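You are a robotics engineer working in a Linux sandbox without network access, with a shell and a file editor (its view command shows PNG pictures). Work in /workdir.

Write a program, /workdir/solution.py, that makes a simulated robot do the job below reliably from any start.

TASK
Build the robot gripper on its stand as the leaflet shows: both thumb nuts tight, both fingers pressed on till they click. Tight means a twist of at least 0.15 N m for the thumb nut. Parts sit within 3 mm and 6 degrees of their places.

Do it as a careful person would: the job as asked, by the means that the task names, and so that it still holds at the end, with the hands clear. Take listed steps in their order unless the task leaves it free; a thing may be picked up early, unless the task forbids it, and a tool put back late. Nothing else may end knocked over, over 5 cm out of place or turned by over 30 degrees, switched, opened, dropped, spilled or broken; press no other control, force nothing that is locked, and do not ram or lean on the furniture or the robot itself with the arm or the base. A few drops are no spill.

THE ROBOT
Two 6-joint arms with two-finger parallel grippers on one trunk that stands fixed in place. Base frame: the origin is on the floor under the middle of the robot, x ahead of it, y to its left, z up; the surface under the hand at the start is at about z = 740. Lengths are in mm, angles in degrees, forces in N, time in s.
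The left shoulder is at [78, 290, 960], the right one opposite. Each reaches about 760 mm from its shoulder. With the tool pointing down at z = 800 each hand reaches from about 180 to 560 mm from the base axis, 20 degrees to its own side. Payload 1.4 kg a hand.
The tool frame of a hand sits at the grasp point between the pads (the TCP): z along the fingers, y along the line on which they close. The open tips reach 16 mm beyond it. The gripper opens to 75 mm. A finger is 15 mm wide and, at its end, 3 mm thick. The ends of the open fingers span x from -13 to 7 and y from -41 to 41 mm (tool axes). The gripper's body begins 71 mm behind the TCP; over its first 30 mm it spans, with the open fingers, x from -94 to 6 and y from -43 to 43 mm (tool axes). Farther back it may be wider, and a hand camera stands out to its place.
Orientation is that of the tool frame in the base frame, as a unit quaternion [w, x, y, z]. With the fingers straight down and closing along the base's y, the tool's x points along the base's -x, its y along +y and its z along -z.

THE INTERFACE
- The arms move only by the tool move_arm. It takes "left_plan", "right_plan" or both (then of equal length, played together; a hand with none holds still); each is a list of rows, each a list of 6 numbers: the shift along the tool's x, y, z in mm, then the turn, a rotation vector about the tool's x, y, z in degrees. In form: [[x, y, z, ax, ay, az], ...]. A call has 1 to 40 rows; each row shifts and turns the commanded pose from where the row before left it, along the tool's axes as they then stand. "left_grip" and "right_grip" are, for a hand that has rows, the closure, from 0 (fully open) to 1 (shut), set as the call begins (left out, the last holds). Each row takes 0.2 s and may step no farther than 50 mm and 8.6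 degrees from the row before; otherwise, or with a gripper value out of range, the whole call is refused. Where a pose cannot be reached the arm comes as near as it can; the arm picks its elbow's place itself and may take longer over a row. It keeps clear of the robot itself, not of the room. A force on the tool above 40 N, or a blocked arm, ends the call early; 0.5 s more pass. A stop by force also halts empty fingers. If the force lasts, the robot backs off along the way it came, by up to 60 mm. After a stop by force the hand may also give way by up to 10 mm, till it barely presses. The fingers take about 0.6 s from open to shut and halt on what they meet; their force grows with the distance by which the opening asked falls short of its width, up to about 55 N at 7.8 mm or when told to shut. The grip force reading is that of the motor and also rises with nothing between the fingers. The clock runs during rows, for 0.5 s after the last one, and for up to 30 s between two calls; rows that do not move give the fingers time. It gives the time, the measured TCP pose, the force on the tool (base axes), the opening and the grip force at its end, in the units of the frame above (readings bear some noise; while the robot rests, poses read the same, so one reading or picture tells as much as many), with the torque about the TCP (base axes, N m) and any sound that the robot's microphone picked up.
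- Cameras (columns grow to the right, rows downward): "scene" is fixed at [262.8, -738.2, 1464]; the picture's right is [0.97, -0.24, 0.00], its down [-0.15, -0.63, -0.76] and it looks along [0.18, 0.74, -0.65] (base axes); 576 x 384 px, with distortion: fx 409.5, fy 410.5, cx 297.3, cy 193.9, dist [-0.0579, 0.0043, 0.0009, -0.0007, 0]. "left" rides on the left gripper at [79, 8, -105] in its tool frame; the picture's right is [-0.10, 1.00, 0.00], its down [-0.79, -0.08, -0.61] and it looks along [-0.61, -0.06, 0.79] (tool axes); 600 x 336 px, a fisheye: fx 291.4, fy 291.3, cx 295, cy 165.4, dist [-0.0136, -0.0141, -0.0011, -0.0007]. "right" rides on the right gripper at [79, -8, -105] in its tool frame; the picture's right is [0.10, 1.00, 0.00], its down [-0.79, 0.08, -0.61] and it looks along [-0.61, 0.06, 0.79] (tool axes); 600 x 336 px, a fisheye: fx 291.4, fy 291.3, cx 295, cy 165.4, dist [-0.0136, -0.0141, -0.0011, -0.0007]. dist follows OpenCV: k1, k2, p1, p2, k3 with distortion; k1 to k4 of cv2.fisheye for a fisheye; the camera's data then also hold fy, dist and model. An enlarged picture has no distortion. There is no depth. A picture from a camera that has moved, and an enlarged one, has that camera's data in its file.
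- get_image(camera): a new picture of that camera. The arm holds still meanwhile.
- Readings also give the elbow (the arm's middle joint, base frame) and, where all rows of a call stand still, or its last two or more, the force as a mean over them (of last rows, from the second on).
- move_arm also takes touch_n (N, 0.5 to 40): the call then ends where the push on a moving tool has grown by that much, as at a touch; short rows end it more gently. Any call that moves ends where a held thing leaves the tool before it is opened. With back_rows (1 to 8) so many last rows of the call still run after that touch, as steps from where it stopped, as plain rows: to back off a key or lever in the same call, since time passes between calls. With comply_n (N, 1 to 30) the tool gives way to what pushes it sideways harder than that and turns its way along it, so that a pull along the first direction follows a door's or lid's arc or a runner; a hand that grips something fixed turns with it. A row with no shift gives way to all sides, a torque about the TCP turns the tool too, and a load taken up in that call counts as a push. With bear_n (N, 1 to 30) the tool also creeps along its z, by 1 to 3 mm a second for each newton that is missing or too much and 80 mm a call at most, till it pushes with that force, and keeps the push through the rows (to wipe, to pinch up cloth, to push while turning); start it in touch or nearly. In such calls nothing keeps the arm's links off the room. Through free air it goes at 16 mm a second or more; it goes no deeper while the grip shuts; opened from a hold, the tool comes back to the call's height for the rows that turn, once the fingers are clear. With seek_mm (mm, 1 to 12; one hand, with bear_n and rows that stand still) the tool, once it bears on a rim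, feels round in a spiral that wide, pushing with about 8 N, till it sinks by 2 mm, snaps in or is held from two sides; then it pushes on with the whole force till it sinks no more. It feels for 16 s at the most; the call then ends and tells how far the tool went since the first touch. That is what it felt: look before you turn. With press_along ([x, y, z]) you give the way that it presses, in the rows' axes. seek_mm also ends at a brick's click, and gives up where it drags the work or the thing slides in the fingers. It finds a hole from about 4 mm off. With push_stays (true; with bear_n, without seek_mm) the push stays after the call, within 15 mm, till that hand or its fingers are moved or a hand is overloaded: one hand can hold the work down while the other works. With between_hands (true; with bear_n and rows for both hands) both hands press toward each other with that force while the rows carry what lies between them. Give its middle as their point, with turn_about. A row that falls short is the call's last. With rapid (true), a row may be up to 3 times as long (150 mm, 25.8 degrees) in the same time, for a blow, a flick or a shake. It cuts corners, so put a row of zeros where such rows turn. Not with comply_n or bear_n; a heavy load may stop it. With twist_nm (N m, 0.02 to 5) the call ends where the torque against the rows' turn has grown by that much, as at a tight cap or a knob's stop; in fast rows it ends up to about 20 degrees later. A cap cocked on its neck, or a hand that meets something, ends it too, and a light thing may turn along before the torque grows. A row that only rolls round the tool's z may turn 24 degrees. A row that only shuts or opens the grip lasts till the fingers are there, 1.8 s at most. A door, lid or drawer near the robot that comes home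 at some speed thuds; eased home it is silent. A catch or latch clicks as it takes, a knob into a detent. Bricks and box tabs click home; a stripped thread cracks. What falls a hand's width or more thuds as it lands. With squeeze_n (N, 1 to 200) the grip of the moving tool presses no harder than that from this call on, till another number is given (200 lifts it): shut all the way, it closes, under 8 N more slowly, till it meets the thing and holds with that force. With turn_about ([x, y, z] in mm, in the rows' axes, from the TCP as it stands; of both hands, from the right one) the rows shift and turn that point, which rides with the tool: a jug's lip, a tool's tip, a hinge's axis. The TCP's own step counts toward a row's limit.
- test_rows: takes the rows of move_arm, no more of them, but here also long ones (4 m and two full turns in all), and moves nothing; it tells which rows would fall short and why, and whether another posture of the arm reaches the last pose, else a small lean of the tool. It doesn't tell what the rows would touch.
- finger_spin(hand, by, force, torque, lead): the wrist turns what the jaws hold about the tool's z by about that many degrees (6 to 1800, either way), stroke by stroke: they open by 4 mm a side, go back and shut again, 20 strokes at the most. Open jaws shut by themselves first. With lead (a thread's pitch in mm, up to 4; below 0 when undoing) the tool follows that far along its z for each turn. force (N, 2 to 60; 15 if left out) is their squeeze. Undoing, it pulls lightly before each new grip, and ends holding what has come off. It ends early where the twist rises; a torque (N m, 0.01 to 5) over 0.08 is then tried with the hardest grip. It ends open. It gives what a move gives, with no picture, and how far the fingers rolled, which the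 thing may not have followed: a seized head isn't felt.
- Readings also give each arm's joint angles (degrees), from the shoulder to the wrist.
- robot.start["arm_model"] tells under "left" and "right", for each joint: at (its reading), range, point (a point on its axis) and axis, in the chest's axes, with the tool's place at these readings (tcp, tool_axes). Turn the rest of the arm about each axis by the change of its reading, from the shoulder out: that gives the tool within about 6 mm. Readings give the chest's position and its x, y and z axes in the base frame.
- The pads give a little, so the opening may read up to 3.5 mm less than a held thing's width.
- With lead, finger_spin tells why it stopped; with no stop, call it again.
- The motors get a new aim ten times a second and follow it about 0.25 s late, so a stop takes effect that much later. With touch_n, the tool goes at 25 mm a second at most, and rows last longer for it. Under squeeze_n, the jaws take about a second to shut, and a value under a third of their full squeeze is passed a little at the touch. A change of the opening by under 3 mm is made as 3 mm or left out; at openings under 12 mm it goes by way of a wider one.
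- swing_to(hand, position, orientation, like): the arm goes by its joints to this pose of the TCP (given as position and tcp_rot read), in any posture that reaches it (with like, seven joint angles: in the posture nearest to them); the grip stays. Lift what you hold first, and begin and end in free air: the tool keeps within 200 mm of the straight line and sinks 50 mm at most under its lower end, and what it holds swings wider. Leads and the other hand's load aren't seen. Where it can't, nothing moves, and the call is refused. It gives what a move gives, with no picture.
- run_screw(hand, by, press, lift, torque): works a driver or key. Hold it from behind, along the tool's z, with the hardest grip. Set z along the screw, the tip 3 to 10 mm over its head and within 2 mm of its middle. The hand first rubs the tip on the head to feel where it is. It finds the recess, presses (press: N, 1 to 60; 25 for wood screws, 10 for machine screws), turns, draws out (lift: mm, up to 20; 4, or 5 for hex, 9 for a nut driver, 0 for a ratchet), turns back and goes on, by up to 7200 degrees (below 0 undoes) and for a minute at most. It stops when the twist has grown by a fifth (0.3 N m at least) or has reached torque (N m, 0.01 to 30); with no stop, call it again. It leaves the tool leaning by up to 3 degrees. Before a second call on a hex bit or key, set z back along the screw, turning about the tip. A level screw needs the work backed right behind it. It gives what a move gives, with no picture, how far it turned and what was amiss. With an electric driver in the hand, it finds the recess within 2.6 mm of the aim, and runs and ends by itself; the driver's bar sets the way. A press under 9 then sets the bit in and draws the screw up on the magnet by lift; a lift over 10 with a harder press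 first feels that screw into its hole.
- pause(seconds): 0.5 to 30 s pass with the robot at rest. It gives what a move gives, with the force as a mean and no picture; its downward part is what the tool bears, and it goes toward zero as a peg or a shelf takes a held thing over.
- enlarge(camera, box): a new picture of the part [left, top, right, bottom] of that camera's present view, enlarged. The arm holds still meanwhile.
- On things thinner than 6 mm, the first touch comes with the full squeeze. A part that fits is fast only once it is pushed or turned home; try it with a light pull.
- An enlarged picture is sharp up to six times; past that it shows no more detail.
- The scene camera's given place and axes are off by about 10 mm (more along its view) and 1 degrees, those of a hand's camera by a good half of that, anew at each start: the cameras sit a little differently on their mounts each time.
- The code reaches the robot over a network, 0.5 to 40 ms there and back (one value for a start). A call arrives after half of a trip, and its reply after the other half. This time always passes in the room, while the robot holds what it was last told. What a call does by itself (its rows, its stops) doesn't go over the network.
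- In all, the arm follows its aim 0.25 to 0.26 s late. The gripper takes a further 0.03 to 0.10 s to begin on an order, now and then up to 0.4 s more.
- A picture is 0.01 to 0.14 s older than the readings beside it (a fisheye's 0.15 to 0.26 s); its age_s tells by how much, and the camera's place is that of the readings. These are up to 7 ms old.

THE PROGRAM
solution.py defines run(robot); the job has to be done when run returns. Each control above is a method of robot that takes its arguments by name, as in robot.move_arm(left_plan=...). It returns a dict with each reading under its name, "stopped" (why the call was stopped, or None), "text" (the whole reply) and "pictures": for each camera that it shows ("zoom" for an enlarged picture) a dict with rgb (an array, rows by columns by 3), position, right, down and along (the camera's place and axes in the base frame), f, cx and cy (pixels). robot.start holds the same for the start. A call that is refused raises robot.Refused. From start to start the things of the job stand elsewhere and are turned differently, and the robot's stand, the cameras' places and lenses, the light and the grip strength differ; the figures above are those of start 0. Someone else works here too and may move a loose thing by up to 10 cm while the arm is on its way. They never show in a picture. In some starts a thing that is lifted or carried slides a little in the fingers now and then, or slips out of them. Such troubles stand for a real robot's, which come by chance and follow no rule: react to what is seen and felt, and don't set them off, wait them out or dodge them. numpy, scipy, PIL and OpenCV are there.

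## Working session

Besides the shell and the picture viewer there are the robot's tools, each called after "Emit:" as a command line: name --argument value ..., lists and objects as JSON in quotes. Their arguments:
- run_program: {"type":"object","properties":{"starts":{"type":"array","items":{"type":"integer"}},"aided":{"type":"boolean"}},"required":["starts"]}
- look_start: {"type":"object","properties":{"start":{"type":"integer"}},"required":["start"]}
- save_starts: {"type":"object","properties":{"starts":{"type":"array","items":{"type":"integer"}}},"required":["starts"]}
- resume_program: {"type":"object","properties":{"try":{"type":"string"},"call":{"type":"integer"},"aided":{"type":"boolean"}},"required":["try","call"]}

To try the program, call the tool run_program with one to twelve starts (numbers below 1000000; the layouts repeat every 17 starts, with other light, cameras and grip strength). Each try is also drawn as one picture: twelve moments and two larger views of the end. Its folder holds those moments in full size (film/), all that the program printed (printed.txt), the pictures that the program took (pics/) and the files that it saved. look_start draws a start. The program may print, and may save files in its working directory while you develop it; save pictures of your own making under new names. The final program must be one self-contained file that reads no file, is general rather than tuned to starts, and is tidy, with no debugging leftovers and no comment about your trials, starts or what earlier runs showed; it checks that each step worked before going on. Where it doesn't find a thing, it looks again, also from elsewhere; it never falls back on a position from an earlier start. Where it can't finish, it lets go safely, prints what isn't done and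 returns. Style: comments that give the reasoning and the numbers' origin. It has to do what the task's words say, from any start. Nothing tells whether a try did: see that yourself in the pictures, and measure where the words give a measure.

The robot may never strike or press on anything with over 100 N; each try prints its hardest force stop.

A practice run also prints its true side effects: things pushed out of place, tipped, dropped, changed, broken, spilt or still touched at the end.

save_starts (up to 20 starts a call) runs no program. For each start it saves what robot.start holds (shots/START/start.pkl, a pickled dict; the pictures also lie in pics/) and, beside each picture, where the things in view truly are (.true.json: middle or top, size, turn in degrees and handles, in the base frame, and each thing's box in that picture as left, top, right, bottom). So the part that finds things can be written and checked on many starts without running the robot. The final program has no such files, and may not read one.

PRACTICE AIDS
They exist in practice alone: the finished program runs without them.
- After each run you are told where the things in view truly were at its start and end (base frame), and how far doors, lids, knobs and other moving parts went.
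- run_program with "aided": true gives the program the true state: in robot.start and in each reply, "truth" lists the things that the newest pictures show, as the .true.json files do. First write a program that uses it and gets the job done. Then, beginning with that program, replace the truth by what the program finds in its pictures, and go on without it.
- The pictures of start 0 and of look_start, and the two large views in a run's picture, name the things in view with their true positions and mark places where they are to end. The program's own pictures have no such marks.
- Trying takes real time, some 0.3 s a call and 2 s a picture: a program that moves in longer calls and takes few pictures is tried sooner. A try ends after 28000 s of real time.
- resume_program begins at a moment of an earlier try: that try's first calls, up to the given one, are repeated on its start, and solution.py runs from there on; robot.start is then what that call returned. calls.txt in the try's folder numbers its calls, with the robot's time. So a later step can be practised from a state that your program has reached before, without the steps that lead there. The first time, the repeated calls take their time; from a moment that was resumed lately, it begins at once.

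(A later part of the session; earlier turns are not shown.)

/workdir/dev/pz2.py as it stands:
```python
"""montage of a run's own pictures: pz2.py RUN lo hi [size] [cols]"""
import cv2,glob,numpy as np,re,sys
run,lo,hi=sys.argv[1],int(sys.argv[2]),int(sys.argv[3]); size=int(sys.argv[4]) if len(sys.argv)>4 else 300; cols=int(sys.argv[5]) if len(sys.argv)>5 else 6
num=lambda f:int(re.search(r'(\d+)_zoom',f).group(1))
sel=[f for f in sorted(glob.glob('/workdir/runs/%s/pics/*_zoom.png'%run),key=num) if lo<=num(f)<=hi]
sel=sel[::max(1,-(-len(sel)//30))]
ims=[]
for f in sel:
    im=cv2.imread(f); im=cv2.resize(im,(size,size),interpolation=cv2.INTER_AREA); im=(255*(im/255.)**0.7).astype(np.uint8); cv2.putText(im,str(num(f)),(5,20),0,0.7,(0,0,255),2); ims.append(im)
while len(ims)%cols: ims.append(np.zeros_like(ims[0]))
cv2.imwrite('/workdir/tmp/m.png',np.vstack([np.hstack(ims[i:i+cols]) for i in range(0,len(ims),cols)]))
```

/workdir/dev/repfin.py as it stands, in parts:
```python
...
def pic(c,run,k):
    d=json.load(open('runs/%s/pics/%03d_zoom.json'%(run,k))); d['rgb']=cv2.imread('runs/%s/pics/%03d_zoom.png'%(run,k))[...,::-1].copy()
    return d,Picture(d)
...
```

Emit:
run_program --starts '[239,240,241,248,249,255,260,262,264,268]'

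```text
start 239: the program ran to its end; ended at 1397 s after 1015 calls; force stops 0; side effects: none; picture: runs/061_start239/film.png
truly, at the start (base frame, mm): gear motor middle [286.0, -205.0, 769.0], turned 149.0 degrees; driver board middle [474.0, 117.0, 764.0], turned -113.0 degrees; capacitor middle [356.0, -200.0, 755.0], turned 72.0 degrees; gripper shell middle [661.0, 236.0, 763.0], turned 7.0 degrees; guide deck middle [268.0, 281.0, 748.0], turned 2.0 degrees; brass pinion middle [225.0, -96.0, 750.0], turned 13.0 degrees; slotted cover middle [545.0, -455.0, 761.0], turned -69.0 degrees; toothed rack middle [358.0, 434.0, 757.0], turned 41.0 degrees; finger pad middle [298.0, -129.0, 753.0], turned -1.0 degrees; toothed rack middle [248.0, 124.0, 757.0], turned 175.0 degrees; finger pad middle [344.0, -266.0, 753.0], turned -142.0 degrees; camera mast middle [454.0, 70.0, 776.0], turned -113.0 degrees; wrist camera middle [340.0, -511.0, 752.0], turned -135.0 degrees; thumb nut middle [535.0, -106.0, 749.0], turned -179.0 degrees; gripper finger middle [267.0, -302.0, 748.0], turned 178.0 degrees; thumb nut middle [479.0, -85.0, 749.0], turned 47.0 degrees
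truly, at the end (base frame, mm): gear motor middle [414.0, -95.0, 808.0], turned 57.0 degrees; driver board middle [416.0, -64.0, 797.0], turned -90.0 degrees; capacitor middle [415.0, -127.0, 794.0], turned -140.0 degrees; gripper shell middle [415.0, -95.0, 799.0], turned -90.0 degrees; guide deck middle [415.0, -95.0, 830.0], turned -90.0 degrees; brass pinion middle [415.0, -95.0, 838.0], turned 124.0 degrees; slotted cover middle [415.0, -95.0, 841.0], turned 90.0 degrees; toothed rack middle [432.0, -113.0, 845.0], turned 89.0 degrees; finger pad middle [416.0, -74.0, 906.0], turned -90.0 degrees; toothed rack middle [398.0, -78.0, 845.0], turned -90.0 degrees; finger pad middle [414.0, -118.0, 906.0], turned -88.0 degrees; camera mast middle [357.0, -95.0, 802.0], turned -90.0 degrees; wrist camera middle [357.0, -94.0, 835.0], turned -89.0 degrees; thumb nut middle [415.0, -156.0, 853.0], turned -155.0 degrees; gripper finger middle [423.0, -118.0, 882.0], turned 92.0 degrees; thumb nut middle [415.0, -34.0, 853.0], turned -16.0 degrees
The gripper is built.

start 240: the program ran to its end; ended at 1410 s after 754 calls; force stops 0; side effects: none; picture: runs/061_start240/film.png
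truly, at the start (base frame, mm): gear motor middle [595.0, 271.0, 769.0], turned 105.0 degrees; driver board middle [529.0, 191.0, 764.0], turned -59.0 degrees; capacitor middle [256.0, 274.0, 755.0], turned -142.0 degrees; gripper shell middle [657.0, 392.0, 763.0], turned 38.0 degrees; guide deck middle [453.0, 376.0, 748.0], turned -144.0 degrees; brass pinion middle [388.0, 498.0, 750.0], turned 158.0 degrees; slotted cover middle [597.0, -281.0, 761.0], turned -89.0 degrees; toothed rack middle [401.0, 237.0, 757.0], turned -44.0 degrees; finger pad middle [529.0, -234.0, 753.0], turned 1.0 degrees; toothed rack middle [550.0, 18.0, 757.0], turned -67.0 degrees; finger pad middle [312.0, 10.0, 753.0], turned -53.0 degrees; camera mast middle [555.0, 147.0, 776.0], turned -59.0 degrees; wrist camera middle [281.0, -115.0, 752.0], turned -83.0 degrees; thumb nut middle [420.0, -174.0, 749.0], turned -60.0 degrees; gripper finger middle [268.0, 188.0, 748.0], turned -139.0 degrees; thumb nut middle [405.0, -53.0, 749.0], turned -75.0 degrees
truly, at the end (base frame, mm): driver board middle [466.0, 88.0, 797.0], turned -91.0 degrees; capacitor middle [465.0, 23.0, 794.0], turned -172.0 degrees; gripper shell middle [465.0, 55.0, 799.0], turned -90.0 degrees; guide deck middle [464.0, 54.0, 830.0], turned 90.0 degrees; brass pinion middle [464.0, 55.0, 838.0], turned 26.0 degrees; slotted cover middle [465.0, 55.0, 841.0], turned -90.0 degrees; toothed rack middle [446.0, 71.0, 845.0], turned -90.0 degrees; finger pad middle [529.0, -234.0, 753.0], turned 1.0 degrees; toothed rack middle [482.0, 37.0, 845.0], turned 90.0 degrees; finger pad middle [312.0, 10.0, 753.0], turned -53.0 degrees; camera mast middle [555.0, 147.0, 776.0], turned -59.0 degrees; wrist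 camera middle [281.0, -115.0, 752.0], turned -83.0 degrees; thumb nut middle [465.0, -6.0, 853.0], turned -110.0 degrees; gripper finger middle [340.0, -279.0, 748.0], turned -90.0 degrees; thumb nut middle [465.0, 116.0, 853.0], turned -118.0 degrees; gripper finger middle [455.0, 76.0, 882.0], turned -89.0 degrees
Stopped: no free way for the right arm
Not done: finger, finger pad, finger pad, mast, camera

start 241: the program ran to its end; ended at 1452 s after 1051 calls; force stops 0; side effects: none; picture: runs/061_start241/film.png
truly, at the start (base frame, mm): gear motor middle [369.0, -59.0, 769.0], turned 110.0 degrees; driver board middle [584.0, 126.0, 764.0], turned -92.0 degrees; capacitor middle [434.0, 42.0, 755.0], turned 116.0 degrees; gripper shell middle [603.0, 268.0, 763.0], turned 163.0 degrees; guide deck middle [407.0, 335.0, 748.0], turned -100.0 degrees; brass pinion middle [323.0, -3.0, 750.0], turned -84.0 degrees; slotted cover middle [574.0, -423.0, 761.0], turned -86.0 degrees; toothed rack middle [276.0, 412.0, 757.0], turned 167.0 degrees; finger pad middle [358.0, -349.0, 753.0], turned 140.0 degrees; toothed rack middle [447.0, 161.0, 757.0], turned 41.0 degrees; finger pad middle [295.0, -214.0, 753.0], turned 109.0 degrees; camera mast middle [582.0, 75.0, 776.0], turned -92.0 degrees; wrist camera middle [336.0, 154.0, 752.0], turned 19.0 degrees; thumb nut middle [542.0, -313.0, 749.0], turned 29.0 degrees; gripper finger middle [304.0, -142.0, 748.0], turned -125.0 degrees; thumb nut middle [265.0, -392.0, 749.0], turned -136.0 degrees
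truly, at the end (base frame, mm): gear motor middle [464.0, -45.0, 808.0], turned 64.0 degrees; driver board middle [465.0, -12.0, 797.0], turned -90.0 degrees; capacitor middle [466.0, -77.0, 794.0], turned -128.0 degrees; gripper shell middle [465.0, -45.0, 799.0], turned 90.0 degrees; guide deck middle [464.0, -46.0, 830.0], turned 90.0 degrees; brass pinion middle [464.0, -45.0, 838.0], turned -133.0 degrees; slotted cover middle [464.0, -45.0, 841.0], turned 90.0 degrees; toothed rack middle [481.0, -63.0, 845.0], turned 90.0 degrees; finger pad middle [464.0, -68.0, 906.0], turned 90.0 degrees; toothed rack middle [447.0, -28.0, 845.0], turned -90.0 degrees; finger pad middle [466.0, -23.0, 906.0], turned 91.0 degrees; camera mast middle [408.0, -45.0, 802.0], turned -90.0 degrees; wrist camera middle [408.0, -45.0, 835.0], turned 90.0 degrees; thumb nut middle [465.0, 16.0, 853.0], turned -139.0 degrees; gripper finger middle [472.0, -68.0, 882.0], turned 90.0 degrees; thumb nut middle [465.0, -106.0, 853.0], turned 142.0 degrees
The gripper is built.

start 248: the program ran to its end; ended at 1327 s after 961 calls; force stops 0; side effects: none; picture: runs/061_start248/film.png
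truly, at the start (base frame, mm): gear motor middle [358.0, -232.0, 769.0], turned -120.0 degrees; driver board middle [549.0, 171.0, 764.0], turned -87.0 degrees; capacitor middle [326.0, 110.0, 755.0], turned -106.0 degrees; gripper shell middle [542.0, 272.0, 763.0], turned 34.0 degrees; guide deck middle [321.0, 278.0, 748.0], turned 111.0 degrees; brass pinion middle [282.0, 39.0, 750.0], turned -92.0 degrees; slotted cover middle [519.0, -314.0, 761.0], turned -73.0 degrees; toothed rack middle [416.0, 99.0, 757.0], turned -89.0 degrees; finger pad middle [350.0, -371.0, 753.0], turned 30.0 degrees; toothed rack middle [557.0, -59.0, 757.0], turned 98.0 degrees; finger pad middle [554.0, -453.0, 753.0], turned -90.0 degrees; camera mast middle [551.0, 120.0, 776.0], turned -87.0 degrees; wrist camera middle [272.0, -429.0, 752.0], turned 126.0 degrees; thumb nut middle [414.0, -339.0, 749.0], turned -4.0 degrees; gripper finger middle [251.0, -350.0, 748.0], turned 13.0 degrees; thumb nut middle [297.0, -153.0, 749.0], turned -134.0 degrees
truly, at the end (base frame, mm): gear motor middle [464.0, -45.0, 808.0], turned 164.0 degrees; capacitor middle [466.0, -77.0, 794.0], turned 30.0 degrees; gripper shell middle [465.0, -45.0, 799.0], turned -90.0 degrees; guide deck middle [465.0, -44.0, 830.0], turned 90.0 degrees; brass pinion middle [465.0, -45.0, 838.0], turned -75.0 degrees; slotted cover middle [465.0, -45.0, 841.0], turned 90.0 degrees; toothed rack middle [448.0, -27.0, 845.0], turned -90.0 degrees; finger pad middle [467.0, -23.0, 906.0], turned 90.0 degrees; toothed rack middle [482.0, -62.0, 845.0], turned 90.0 degrees; finger pad middle [463.0, -67.0, 906.0], turned -91.0 degrees; camera mast middle [407.0, -45.0, 802.0], turned -89.0 degrees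; wrist camera middle [408.0, -45.0, 835.0], turned -89.0 degrees; thumb nut middle [465.0, -106.0, 853.0], turned -129.0 degrees; gripper finger middle [472.0, -67.0, 882.0], turned 89.0 degrees; thumb nut middle [465.0, 16.0, 853.0], turned 179.0 degrees; gripper finger middle [458.0, -22.0, 882.0], turned -90.0 degrees
The gripper is built.

start 249: the program ran to its end; ended at 1470 s after 1033 calls; force stops 0; side effects: none; picture: runs/061_start249/film.png
truly, at the start (base frame, mm): gear motor middle [598.0, -2.0, 769.0], turned 13.0 degrees; driver board middle [441.0, 155.0, 764.0], turned -55.0 degrees; capacitor middle [334.0, -194.0, 755.0], turned 166.0 degrees; gripper shell middle [453.0, 411.0, 763.0], turned 120.0 degrees; guide deck middle [324.0, 385.0, 748.0], turned 93.0 degrees; brass pinion middle [550.0, 37.0, 750.0], turned 106.0 degrees; slotted cover middle [413.0, -333.0, 761.0], turned -76.0 degrees; toothed rack middle [239.0, 357.0, 757.0], turned -135.0 degrees; finger pad middle [255.0, -247.0, 753.0], turned 41.0 degrees; toothed rack middle [294.0, 203.0, 757.0], turned -113.0 degrees; finger pad middle [540.0, -103.0, 753.0], turned -167.0 degrees; camera mast middle [470.0, 113.0, 776.0], turned -55.0 degrees; wrist camera middle [307.0, -78.0, 752.0], turned -116.0 degrees; thumb nut middle [361.0, -67.0, 749.0], turned -178.0 degrees; gripper finger middle [532.0, -176.0, 748.0], turned 166.0 degrees; thumb nut middle [518.0, -29.0, 749.0], turned 74.0 degrees
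truly, at the end (base frame, mm): gear motor middle [464.0, -45.0, 808.0], turned -2.0 degrees; driver board middle [465.0, -14.0, 797.0], turned -90.0 degrees; capacitor middle [465.0, -77.0, 794.0], turned 76.0 degrees; gripper shell middle [466.0, -46.0, 799.0], turned 90.0 degrees; guide deck middle [466.0, -45.0, 830.0], turned -90.0 degrees; brass pinion middle [465.0, -45.0, 838.0], turned 75.0 degrees; slotted cover middle [465.0, -46.0, 841.0], turned 90.0 degrees; toothed rack middle [483.0, -62.0, 845.0], turned 90.0 degrees; finger pad middle [465.0, -67.0, 906.0], turned -90.0 degrees; toothed rack middle [448.0, -29.0, 845.0], turned -90.0 degrees; finger pad middle [466.0, -24.0, 906.0], turned -90.0 degrees; camera mast middle [408.0, -45.0, 802.0], turned -90.0 degrees; wrist camera middle [408.0, -45.0, 835.0], turned -91.0 degrees; thumb nut middle [465.0, 16.0, 853.0], turned -152.0 degrees; gripper finger middle [458.0, -24.0, 882.0], turned -90.0 degrees; thumb nut middle [465.0, -106.0, 853.0], turned -49.0 degrees
The gripper is built.

start 255: the program ran to its end; ended at 1350 s after 999 calls; force stops 0; side effects: none; picture: runs/061_start255/film.png
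truly, at the start (base frame, mm): gear motor middle [417.0, 171.0, 769.0], turned 158.0 degrees; driver board middle [565.0, 219.0, 764.0], turned -102.0 degrees; capacitor middle [284.0, 62.0, 755.0], turned 88.0 degrees; gripper shell middle [556.0, 348.0, 763.0], turned -17.0 degrees; guide deck middle [418.0, 301.0, 748.0], turned -78.0 degrees; brass pinion middle [418.0, -31.0, 750.0], turned -167.0 degrees; slotted cover middle [624.0, -335.0, 761.0], turned -89.0 degrees; toothed rack middle [631.0, 443.0, 757.0], turned -6.0 degrees; finger pad middle [425.0, -357.0, 753.0], turned 33.0 degrees; toothed rack middle [429.0, 489.0, 757.0], turned 157.0 degrees; finger pad middle [348.0, -51.0, 753.0], turned -125.0 degrees; camera mast middle [554.0, 169.0, 776.0], turned -102.0 degrees; wrist camera middle [491.0, -240.0, 752.0], turned -38.0 degrees; thumb nut middle [552.0, -122.0, 749.0], turned -80.0 degrees; gripper finger middle [426.0, 48.0, 748.0], turned -168.0 degrees; thumb nut middle [421.0, -221.0, 749.0], turned -147.0 degrees
truly, at the end (base frame, mm): gear motor middle [514.0, 5.0, 808.0], turned 4.0 degrees; capacitor middle [515.0, -27.0, 794.0], turned 34.0 degrees; gripper shell middle [515.0, 4.0, 799.0], turned -90.0 degrees; guide deck middle [515.0, 5.0, 830.0], turned -90.0 degrees; brass pinion middle [515.0, 5.0, 838.0], turned -115.0 degrees; slotted cover middle [515.0, 6.0, 841.0], turned 91.0 degrees; toothed rack middle [498.0, 21.0, 845.0], turned -90.0 degrees; finger pad middle [514.0, -18.0, 906.0], turned 90.0 degrees; toothed rack middle [532.0, -13.0, 845.0], turned 91.0 degrees; finger pad middle [516.0, 26.0, 906.0], turned -90.0 degrees; camera mast middle [457.0, 5.0, 802.0], turned -90.0 degrees; wrist camera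 middle [457.0, 6.0, 835.0], turned -90.0 degrees; thumb nut middle [515.0, 66.0, 853.0], turned -128.0 degrees; gripper finger middle [523.0, -18.0, 882.0], turned 90.0 degrees; thumb nut middle [515.0, -56.0, 853.0], turned 162.0 degrees; gripper finger middle [507.0, 26.0, 882.0], turned -90.0 degrees
The gripper is built.

start 260: the program ran to its end; ended at 1583 s after 1178 calls; force stops 0; side effects: none; picture: runs/061_start260/film.png
truly, at the start (base frame, mm): gear motor middle [244.0, 161.0, 769.0], turned 76.0 degrees; driver board middle [555.0, 206.0, 764.0], turned -61.0 degrees; capacitor middle [448.0, 449.0, 755.0], turned 139.0 degrees; gripper shell middle [458.0, 331.0, 763.0], turned -160.0 degrees; guide deck middle [329.0, 498.0, 748.0], turned 99.0 degrees; brass pinion middle [244.0, 324.0, 750.0], turned -100.0 degrees; slotted cover middle [433.0, -214.0, 761.0], turned -107.0 degrees; toothed rack middle [255.0, 259.0, 757.0], turned 136.0 degrees; finger pad middle [349.0, -208.0, 753.0], turned 48.0 degrees; toothed rack middle [313.0, 37.0, 757.0], turned 75.0 degrees; finger pad middle [702.0, -257.0, 753.0], turned 99.0 degrees; camera mast middle [580.0, 162.0, 776.0], turned -61.0 degrees; wrist camera middle [531.0, -176.0, 752.0], turned 69.0 degrees; thumb nut middle [417.0, 244.0, 749.0], turned -29.0 degrees; gripper finger middle [372.0, -29.0, 748.0], turned -85.0 degrees; thumb nut middle [493.0, -68.0, 749.0], turned 116.0 degrees
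truly, at the end (base frame, mm): gear motor middle [465.0, 55.0, 808.0], turned -163.0 degrees; driver board middle [465.0, 88.0, 797.0], turned -90.0 degrees; capacitor middle [465.0, 23.0, 794.0], turned 44.0 degrees; gripper shell middle [465.0, 55.0, 799.0], turned 90.0 degrees; guide deck middle [464.0, 54.0, 830.0], turned -90.0 degrees; brass pinion middle [465.0, 55.0, 838.0], turned -7.0 degrees; slotted cover middle [464.0, 56.0, 841.0], turned -90.0 degrees; toothed rack middle [482.0, 39.0, 845.0], turned 90.0 degrees; finger pad middle [467.0, 77.0, 906.0], turned 91.0 degrees; toothed rack middle [448.0, 72.0, 845.0], turned -90.0 degrees; finger pad middle [464.0, 34.0, 906.0], turned 90.0 degrees; camera mast middle [407.0, 55.0, 802.0], turned -90.0 degrees; wrist camera middle [406.0, 55.0, 835.0], turned 90.0 degrees; thumb nut middle [465.0, 116.0, 853.0], turned -13.0 degrees; gripper finger middle [458.0, 77.0, 882.0], turned -89.0 degrees; thumb nut middle [465.0, -6.0, 853.0], turned -20.0 degrees
The gripper is built.

start 262: the program ran to its end; ended at 1421 s after 1071 calls; force stops 0; side effects: none; picture: runs/061_start262/film.png
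truly, at the start (base frame, mm): gear motor middle [409.0, -49.0, 769.0], turned 75.0 degrees; driver board middle [645.0, 164.0, 764.0], turned -98.0 degrees; capacitor middle [340.0, -70.0, 755.0], turned 151.0 degrees; gripper shell middle [384.0, 84.0, 763.0], turned 173.0 degrees; guide deck middle [516.0, 130.0, 748.0], turned 100.0 degrees; brass pinion middle [573.0, 282.0, 750.0], turned -136.0 degrees; slotted cover middle [540.0, -448.0, 761.0], turned -101.0 degrees; toothed rack middle [409.0, 242.0, 757.0], turned -105.0 degrees; finger pad middle [533.0, -247.0, 753.0], turned 33.0 degrees; toothed rack middle [328.0, 232.0, 757.0], turned -112.0 degrees; finger pad middle [598.0, -311.0, 753.0], turned 100.0 degrees; camera mast middle [638.0, 113.0, 776.0], turned -98.0 degrees; wrist camera middle [405.0, -281.0, 752.0], turned 81.0 degrees; thumb nut middle [526.0, -312.0, 749.0], turned -63.0 degrees; gripper finger middle [695.0, -13.0, 748.0], turned 156.0 degrees; thumb nut middle [463.0, -499.0, 749.0], turned -150.0 degrees
truly, at the end (base frame, mm): gear motor middle [565.0, -95.0, 808.0], turned 108.0 degrees; capacitor middle [565.0, -126.0, 794.0], turned 104.0 degrees; gripper shell middle [565.0, -95.0, 799.0], turned -90.0 degrees; guide deck middle [565.0, -96.0, 830.0], turned -90.0 degrees; brass pinion middle [565.0, -95.0, 838.0], turned 129.0 degrees; slotted cover middle [566.0, -96.0, 841.0], turned 90.0 degrees; toothed rack middle [548.0, -78.0, 845.0], turned -90.0 degrees; finger pad middle [564.0, -117.0, 906.0], turned 92.0 degrees; toothed rack middle [583.0, -111.0, 845.0], turned 90.0 degrees; finger pad middle [566.0, -73.0, 906.0], turned 92.0 degrees; camera mast middle [507.0, -95.0, 802.0], turned -90.0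 degrees; wrist camera middle [507.0, -94.0, 835.0], turned 90.0 degrees; thumb nut middle [565.0, -34.0, 853.0], turned -65.0 degrees; gripper finger middle [572.0, -117.0, 882.0], turned 91.0 degrees; thumb nut middle [565.0, -156.0, 853.0], turned 160.0 degrees; gripper finger middle [557.0, -73.0, 882.0], turned -88.0 degrees
The gripper is built.

start 264: the program ran to its end; ended at 1497 s after 1061 calls; force stops 0; side effects: none; picture: runs/061_start264/film.png
truly, at the start (base frame, mm): gear motor middle [356.0, 17.0, 769.0], turned -148.0 degrees; driver board middle [562.0, 195.0, 764.0], turned -100.0 degrees; capacitor middle [398.0, -85.0, 755.0], turned 2.0 degrees; gripper shell middle [448.0, 507.0, 763.0], turned -84.0 degrees; guide deck middle [335.0, 493.0, 748.0], turned 79.0 degrees; brass pinion middle [266.0, 119.0, 750.0], turned 138.0 degrees; slotted cover middle [472.0, -186.0, 761.0], turned -87.0 degrees; toothed rack middle [274.0, 298.0, 757.0], turned 111.0 degrees; finger pad middle [250.0, -394.0, 753.0], turned -162.0 degrees; toothed rack middle [322.0, 131.0, 757.0], turned -104.0 degrees; finger pad middle [396.0, -33.0, 753.0], turned 135.0 degrees; camera mast middle [553.0, 145.0, 776.0], turned -100.0 degrees; wrist camera middle [486.0, -375.0, 752.0], turned 92.0 degrees; thumb nut middle [374.0, -145.0, 749.0], turned -71.0 degrees; gripper finger middle [356.0, -206.0, 748.0], turned 33.0 degrees; thumb nut middle [556.0, -189.0, 749.0], turned 78.0 degrees
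truly, at the end (base frame, mm): gear motor middle [465.0, 56.0, 808.0], turned -164.0 degrees; driver board middle [466.0, 87.0, 797.0], turned -90.0 degrees; capacitor middle [465.0, 23.0, 794.0], turned 4.0 degrees; gripper shell middle [465.0, 55.0, 799.0], turned 90.0 degrees; guide deck middle [464.0, 56.0, 830.0], turned -90.0 degrees; brass pinion middle [464.0, 56.0, 838.0], turned 162.0 degrees; slotted cover middle [465.0, 54.0, 841.0], turned -90.0 degrees; toothed rack middle [481.0, 37.0, 845.0], turned 90.0 degrees; finger pad middle [464.0, 32.0, 906.0], turned -91.0 degrees; toothed rack middle [447.0, 71.0, 845.0], turned -90.0 degrees; finger pad middle [465.0, 76.0, 906.0], turned 92.0 degrees; camera mast middle [407.0, 55.0, 802.0], turned -90.0 degrees; wrist camera middle [408.0, 54.0, 835.0], turned 90.0 degrees; thumb nut middle [465.0, 116.0, 853.0], turned -161.0 degrees; gripper finger middle [457.0, 76.0, 882.0], turned -89.0 degrees; thumb nut middle [465.0, -6.0, 853.0], turned 32.0 degrees
The gripper is built.

start 268: the program ran to its end; ended at 1468 s after 1091 calls; force stops 0; side effects: none; picture: runs/061_start268/film.png
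truly, at the start (base frame, mm): gear motor middle [544.0, 286.0, 769.0], turned 50.0 degrees; driver board middle [560.0, 220.0, 764.0], turned -83.0 degrees; capacitor middle [367.0, -196.0, 755.0], turned -118.0 degrees; gripper shell middle [693.0, 307.0, 763.0], turned 30.0 degrees; guide deck middle [397.0, 423.0, 748.0], turned 130.0 degrees; brass pinion middle [310.0, 91.0, 750.0], turned 128.0 degrees; slotted cover middle [562.0, -366.0, 761.0], turned -94.0 degrees; toothed rack middle [434.0, 194.0, 757.0], turned 108.0 degrees; finger pad middle [554.0, -219.0, 753.0], turned 108.0 degrees; toothed rack middle [381.0, 14.0, 757.0], turned 120.0 degrees; finger pad middle [437.0, -151.0, 753.0], turned -1.0 degrees; camera mast middle [566.0, 170.0, 776.0], turned -83.0 degrees; wrist camera middle [324.0, -395.0, 752.0], turned 44.0 degrees; thumb nut middle [627.0, 161.0, 749.0], turned -110.0 degrees; gripper finger middle [639.0, -17.0, 748.0], turned 83.0 degrees; thumb nut middle [495.0, -168.0, 749.0], turned 104.0 degrees
truly, at the end (base frame, mm): capacitor middle [515.0, -26.0, 794.0], turned 16.0 degrees; gripper shell middle [515.0, 5.0, 799.0], turned -90.0 degrees; guide deck middle [514.0, 6.0, 830.0], turned 90.0 degrees; brass pinion middle [514.0, 5.0, 838.0], turned 102.0 degrees; slotted cover middle [515.0, 6.0, 841.0], turned -89.0 degrees; toothed rack middle [532.0, -11.0, 845.0], turned 90.0 degrees; finger pad middle [516.0, 28.0, 906.0], turned 91.0 degrees; toothed rack middle [497.0, 23.0, 845.0], turned -90.0 degrees; finger pad middle [514.0, -16.0, 906.0], turned -90.0 degrees; camera mast middle [458.0, 5.0, 802.0], turned -90.0 degrees; wrist camera middle [457.0, 5.0, 835.0], turned 90.0 degrees; thumb nut middle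 [515.0, 66.0, 853.0], turned -172.0 degrees; gripper finger middle [522.0, -16.0, 882.0], turned 90.0 degrees; thumb nut middle [515.0, -56.0, 853.0], turned 56.0 degrees; gripper finger middle [507.0, 28.0, 882.0], turned -89.0 degrees; cover rest middle [562.0, -366.0, 749.0], turned -94.0 degrees
The gripper is built.
```

View /workdir/runs/061_start240/film.png

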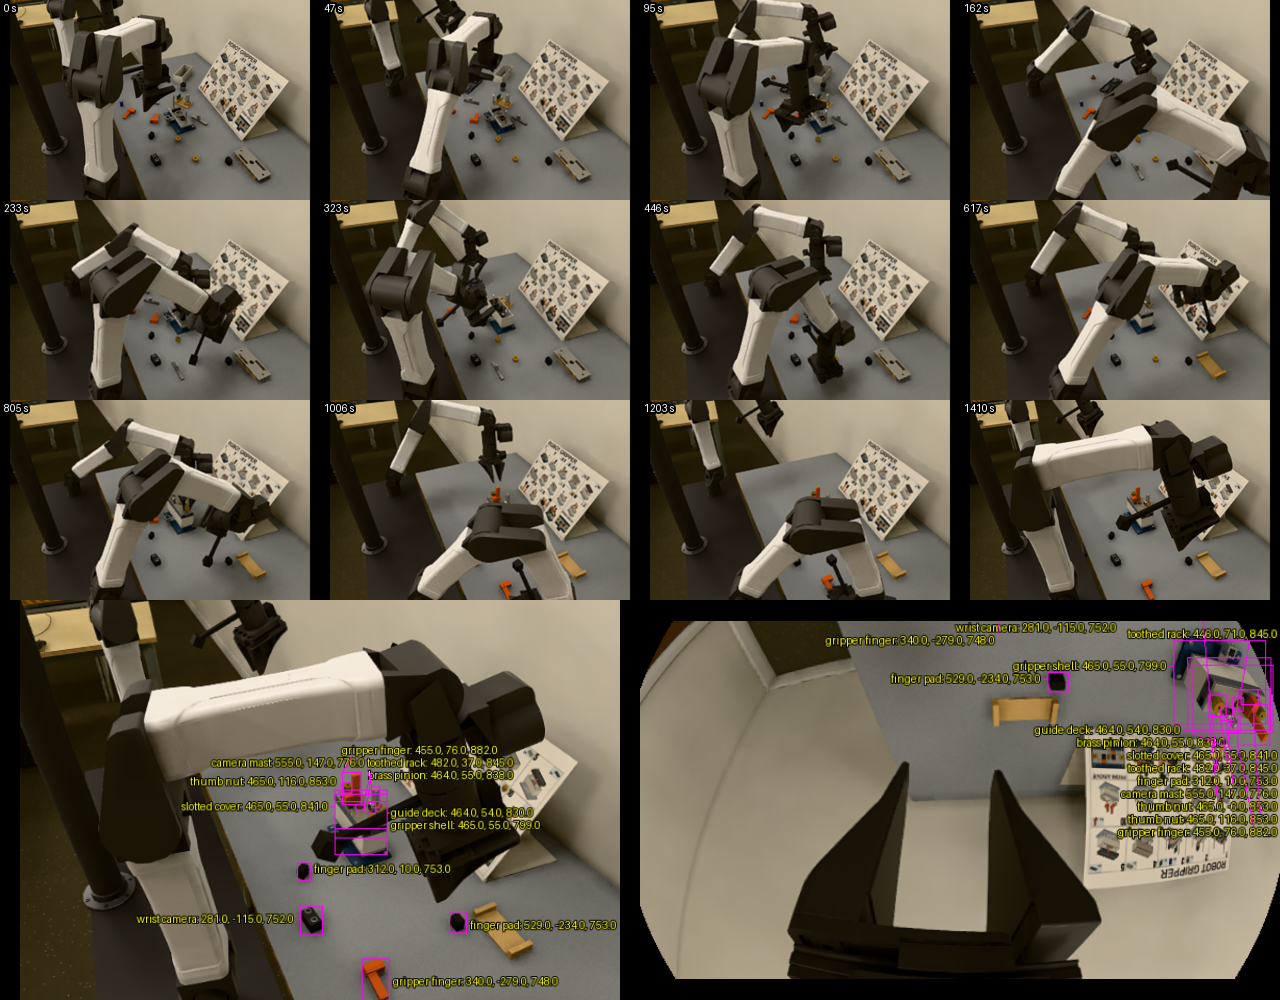

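```bash
cd /workdir; tail -32 runs/061_start240/calls.txt | tr '\n' '|'; ls runs/061_start240/pics | grep zoom.png | sed 's/_zoom.png//' | sort -n | tail -24 | tr '\n' ' '; sed -n 136,232p src/f_space.py; sed -n 1,104p src/f_space.py
```

```text
723 1025.0 s move_arm|724 1040.6 s move_arm|725 1056.5 s move_arm|726 1072.5 s move_arm|727 1088.5 s move_arm|728 1103.9 s move_arm|729 1120.5 s move_arm|730 1137.2 s move_arm|731 1153.8 s move_arm|732 1170.3 s move_arm|733 1185.8 s move_arm|734 1202.7 s move_arm|735 1220.7 s move_arm|736 1238.4 s move_arm|737 1256.1 s move_arm|738 1275.4 s move_arm|739 1290.0 s move_arm|740 1305.2 s move_arm|741 1321.5 s move_arm|742 1335.8 s move_arm|743 1352.1 s move_arm|744 1369.3 s move_arm|745 1385.8 s move_arm|746 1398.9 s move_arm|747 1398.9 s enlarge|748 1401.1 s move_arm|749 1401.8 s move_arm|750 1403.0 s move_arm|751 1404.9 s move_arm|752 1405.6 s move_arm|753 1409.5 s move_arm|754 1410.2 s move_arm|717 719 726 728 730 734 740 741 742 745 746 748 749 753 754 758 759 763 764 768 770 772 775 805         for thing in self.standing(skip):
            if norm(thing.middle() - (eye + middle) / 2) < thing.model.radius + norm(eye - middle) / 2:
                lost |= thing.model.hit(apply(inv(thing.pose), eye), (marks - eye) @ thing.pose[:3, :3])[0] < 0.99
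        return lost

    def link_gap(self, arm, q):
        """Air round the forearm and the wrist."""
        balls, radii = arm_balls(arm, q)[3:9], BALL_RADII[3:9]
        gap = min([FAR, (balls[:, 2] - radii).min() - self.table] + [(w.depth(balls) - radii).min() for w in self.walls[1:]])
        for thing in self.standing():
            if (norm(balls - thing.middle()) - radii).min() - thing.model.radius < gap:
                gap = min(gap, (bulk_of(thing.model).depth(apply(inv(thing.pose), balls)) - radii).min())
        return gap

    def arms_gap(self, arm, q, other_q=None):
        """Air between the two arms and their loads, for one or many joint angles q of the first."""
        covers = []
        for one, angles in ((arm, q), (arm.twin, arm.twin.joints() if other_q is None else other_q)):
            balls, radii = arm_balls(one, angles), BALL_RADII
            if one.held:
                thing, grip = one.held
                load = (one.chain.tool(angles) @ np.r_[apply(grip, thing.model.middle), 1])[..., None, :3]
                balls, radii = np.concatenate([balls, load], -2), np.r_[radii, thing.model.radius]
            covers.append((balls, radii))
        (a, ra), (b, rb) = covers
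        return (norm(a[..., None, :] - b) - ra[:, None] - rb).min((-2, -1))

    def gap(self, arm, q, alone=False):
        """Air round an arm, as it is now opened and laden, at joint angles q."""
        T = arm.chain.tool(q)
        gap = min(self.hand_gap(T, arm.width if arm.held else max(arm.width, arm.opening)), self.link_gap(arm, q))
        if arm.held:
            gap = min(gap, self.part_gap(arm.held[0].model, T @ arm.held[1]))
        return gap if alone else min(gap, self.arms_gap(arm, q) - 10)

    def route(self, arm, goal, tight=False):
        """Corners of a free way in joint space, or None. It keeps air all round; near an end that has
        less, the air only has to grow with the distance from that end. tight: make do with less air."""
        start, (air, growth) = arm.joints(), (10.0, 0.07) if tight else (22.0, 0.2)
        ends = [(arm.chain.tool(q)[:3, 3], self.gap(arm, q)) for q in (start, goal)]
        least_margin = min(3.0, arm.margin(start), arm.margin(goal)) - 0.5

        def free(a, b):
            path = np.linspace(a, b, int(np.abs((b - a) * [10, 10, 8, 5, 4, 2.5]).sum() / 16) + 2)
            if arm.margin(path).min() < least_margin:
                return False
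            for q in path[np.argsort(np.arange(len(path)) % 4, kind="stable")]:
                place = arm.chain.tool(q)[:3, 3]
                if self.gap(arm, q) < min([air] + [gap - 1.0 + growth * norm(place - end) for end, gap in ends]):
                    return False
            return True

        def raised(q, by, back):
            """Lifted from the shoulder, which is always in reach, and drawn in by the elbow."""
            q = q + [0, -by - back, 1.3 * back, -0.3 * back, 0, 0]
            return np.clip(q, arm.chain.limits[:, 0] + 6, arm.chain.limits[:, 1] - 6)

        def ways_out(q, sidestep):
            """(cost, corners) of free ways up from an end, if need be after a straight step into more air."""
            firsts = [[q]]
            if sidestep:
                steps = arm.chain.joints(poses(np.eye(3), SIDESTEPS) @ arm.chain.tool(q))
                steps = sorted(steps[arm.margin(steps) > least_margin], key=lambda p: -self.gap(arm, p))
                firsts += [[q, p] for p in islice((p for p in steps if free(q, p)), 2)]
            ways = [(6 * len(first), first) for first in firsts]
            ways += [(cost + by + back / 2, way + [raised(way[-1], by, back)]) for cost, way in ways for by, back in LIFTS]
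            return [(cost, way) for cost, way in ways if len(way) == 1 or free(*way[-2:])]

        if free(start, goal):
            return [goal]
        for sidestep in (False, True):
            pairs = product(ways_out(start, sidestep), ways_out(goal, sidestep))
            for (_, out), (_, into) in sorted(pairs, key=lambda pair: pair[0][0] + pair[1][0])[1:200]:
                if free(out[-1], into[-1]):
                    return out[1:] + into[::-1]
        return None

    def travel(self, arm, goal, opening=None, rest=1):
        """Bring an arm to joint angles by a free way; the other arm makes room where it has to."""
        if not arm.margin(goal) > 0:
            raise Halt("out of the %s arm's reach" % arm.side)
        if arm.lost_aim and self.gap(arm, arm.joints()) > 20:
            arm.find_aim()
        corners = self.route(arm, goal) if self.arms_gap(arm, goal) > 25 else None
        if corners is None and not arm.twin.held and self.park(arm.twin):
            corners = self.route(arm, goal)
        corners = corners or self.route(arm, goal, tight=True)
        if corners is None:
            raise Halt("no free way for the %s arm" % arm.side)
        if not arm.follow(arm.paced(corners), opening, rest):
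            raise Halt("the %s arm met something on its way" % arm.side)

    def park(self, arm):
        """Draw an arm back to its own side, high over the table."""
        goal = np.array([-12.0, 0.0, 85.0, 75.0, 90.0, 0.0])
        corners = self.route(arm, goal) or self.route(arm, goal, tight=True)
        return corners is not None and arm.follow(arm.paced(corners), rest=0)
from e_arm import *
from itertools import islice, product


# ----------------------------------------------------------------------------------------------
# The room round the arms: what stands where, how much air a pose leaves, and ways through it.
# ----------------------------------------------------------------------------------------------

FAR = 40.0  # gaps are not told apart beyond this
CELL = 10.0  # surface points are first tried in bunches of this size
BUNCH = 0.87 * CELL  # how far a point may lie from its bunch's middle
LIFTS = [(4, 0), (8, 0), (14, 0), (10, 10), (22, 0), (16, 16), (30, 10), (20, 30)]  # degrees: up, and back
SIDESTEPS = np.array([length * rot_z(a) @ rot_y(slant) @ Z for length in (35, 90) for slant in (0, 25, 55, 85)
                      for a in range(0, 360, 45 if slant else 360)])


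class Thing:
    """Something that stands on the table or in the gripper being built. kind is None for a fixture."""

    def __init__(self, kind, where, model=None, likely=1.0):
        self.kind, self.pose, self.model = kind, where, model or kind.model
        self.likely = likely  # how well the pictures bear it out, from 0 to 1
        self.built = False

    def middle(self):
        return apply(self.pose, self.model.middle)

    def __repr__(self): return '%s@%s/%.2f' % (self.kind.name if self.kind else 'fix', self.middle().round().astype(int).tolist(), self.likely)  # dev


class Bulk:
    """Convex pieces packed into one array, for a quick lower bound of the distance to them."""

    def __init__(self, pieces):
        planes = [(p if isinstance(p, Hull) else Hull(p.corners)).planes for p in pieces]
        most = max(len(p) for p in planes)
        self.planes = np.array([np.resize(p, (most, 4)) for p in planes], np.float32)

    def depth(self, points):
        return (self.planes[..., :3] @ points.T.astype(np.float32) + self.planes[..., 3:]).max(1).min(0)


JAW_BULK, BODY_BULK = Bulk(ONE_JAW.pieces), Bulk(PALM.pieces + CAMERA_BOOM.pieces)


@lru_cache(maxsize=None)
def bulk_of(model):
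    return Bulk(model.pieces)


@lru_cache(maxsize=None)
def bunches(model):
    """The middles of the cells that a model's skin passes through, and each skin point's cell."""
    cells, index = np.unique(np.floor(model.skin() / CELL), axis=0, return_inverse=True)
    return (cells + 0.5) * CELL, index.ravel()


def hand_depth(points, width):
    folded = np.c_[points[:, 0], np.abs(points[:, 1]) - width / 2, points[:, 2]]
    return np.minimum(JAW_BULK.depth(folded), BODY_BULK.depth(points))


def hand_corners(width):
    jaw = ONE_JAW.corners + [0, width / 2, 0]
    return np.vstack([jaw, jaw * [1, -1, 1], PALM.corners, CAMERA_BOOM.corners])


def least_depth(depth, model, T):
    """The least of depth(points) over the skin of a model that stands at T."""
    middles, index = bunches(model)
    rough = depth(apply(T, middles))
    near = rough < min(rough.min() + 2 * BUNCH, FAR + BUNCH)
    return float(depth(apply(T, model.skin()[near[index]])).min()) if near.any() else FAR


HAND_BALLS = np.array([(-44, 0, -115, 45), (-44, 0, -65, 80), (-15, 35, -20, 35), (-15, -35, -20, 35),
                       (0, 0, 0, 45), (35, 0, -110, 25), (86, 0, -113, 28)], float)
BALL_RADII = np.r_[55, 55, 50, 50, 50, 50, 42, 42, 42, HAND_BALLS[:, 3]]


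def arm_balls(arm, q):
    """The middles of balls that cover an arm: nine for its links, then those of the hand."""
    (shoulder, elbow, hinge, wrist), turns = arm.chain.links(q)
    middles = [(shoulder + elbow) / 2] + [elbow + s * (hinge - elbow) for s in (0, 0.25, 0.5, 0.75, 1)]
    middles += [wrist + s * turns[1][..., 0] for s in (0, 55, -55)]
    middles += [wrist + turns[3] @ (arm.chain.hand + ball[:3]) for ball in HAND_BALLS]
    return np.stack(middles, -2)


class Room:
    def __init__(self, robot):
        self.robot = robot
        self.arms = left, right = [Arm(robot, "left"), Arm(robot, "right")]
        left.twin, right.twin = right, left
        self.table = 740.0
        self.things = []
        self.walls = [block((-200, 125), 420, (0, 1000))]  # the robot's trunk and shoulder beam
        self.random = np.random.default_rng(1)

    def holder(self, thing):
        return next((arm for arm in self.arms if arm.held and arm.held[0] is thing), None)

    def standing(self, skip=()):
        held = [arm.held[0] for arm in self.arms if arm.held]
```

```bash
cd /workdir; ls -d runs/*_start{2,19,104,121,206,223} 2>/dev/null; ls runs/*_start121/ck_12.pkl runs/*_start104/ck_12.pkl; sed -n 700,726p runs/061_start240/calls.txt | tr '\n' '|'; python dev/pz2.py 061_start240 758 805 300 5; for k in 768 770 772 775 805; do cat runs/061_start240/pics/${k}_zoom.json | tr -d ' \n'; echo; done
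```

```text
runs/013_start2
runs/015_start19
runs/045_start104
runs/051_start121
runs/056_start206
runs/057_start223
runs/045_start104/ck_12.pkl
runs/051_start121/ck_12.pkl
700 990.4 s move_arm|701 990.4 s enlarge|702 990.4 s enlarge|703 992.0 s move_arm|704 993.7 s move_arm|705 994.6 s move_arm|706 994.6 s enlarge|707 994.6 s enlarge|708 996.0 s move_arm|709 997.1 s move_arm|710 999.0 s move_arm|711 999.0 s enlarge|712 999.0 s enlarge|713 1006.0 s move_arm|714 1006.7 s swing_to|715 1006.7 s enlarge|716 1008.9 s move_arm|717 1008.9 s enlarge|718 1010.2 s move_arm|719 1010.2 s enlarge|720 1012.7 s move_arm|721 1014.4 s move_arm|722 1014.4 s enlarge|723 1025.0 s move_arm|724 1040.6 s move_arm|725 1056.5 s move_arm|726 1072.5 s move_arm|{"position":[328.1,-323.4,933.2],"right":[0.9952,0.0983,-0.0002],"down":[0.0983,-0.994,0.048],"along":[0.0045,-0.0478,-0.9989],"f":904.0,"cx":258.9,"cy":607.3,"age_s":0.203}
{"position":[323.3,-293.2,890.7],"right":[0.9951,0.0988,0.0022],"down":[0.0985,-0.994,0.0481],"along":[0.0071,-0.0476,-0.9989],"f":771.3,"cx":259.3,"cy":455.1,"age_s":0.214}
{"position":[322.8,-292.5,888.9],"right":[0.9949,0.1008,-0.0065],"down":[0.1009,-0.9939,0.044],"along":[-0.002,-0.0444,-0.999],"f":762.3,"cx":241.9,"cy":436.5,"age_s":0.219}
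{"position":[324.3,-292.2,915.9],"right":[0.9946,0.1032,-0.0088],"down":[0.1034,-0.9937,0.0427],"along":[-0.0043,-0.0433,-0.9991],"f":629.9,"cx":250.8,"cy":418.7,"age_s":0.207}
{"position":[329.9,-294.2,916.1],"right":[0.9926,0.1197,-0.0211],"down":[0.1201,-0.9925,0.0228],"along":[-0.0182,-0.0252,-0.9995],"f":628.4,"cx":250.8,"cy":420.1,"age_s":0.215}
```

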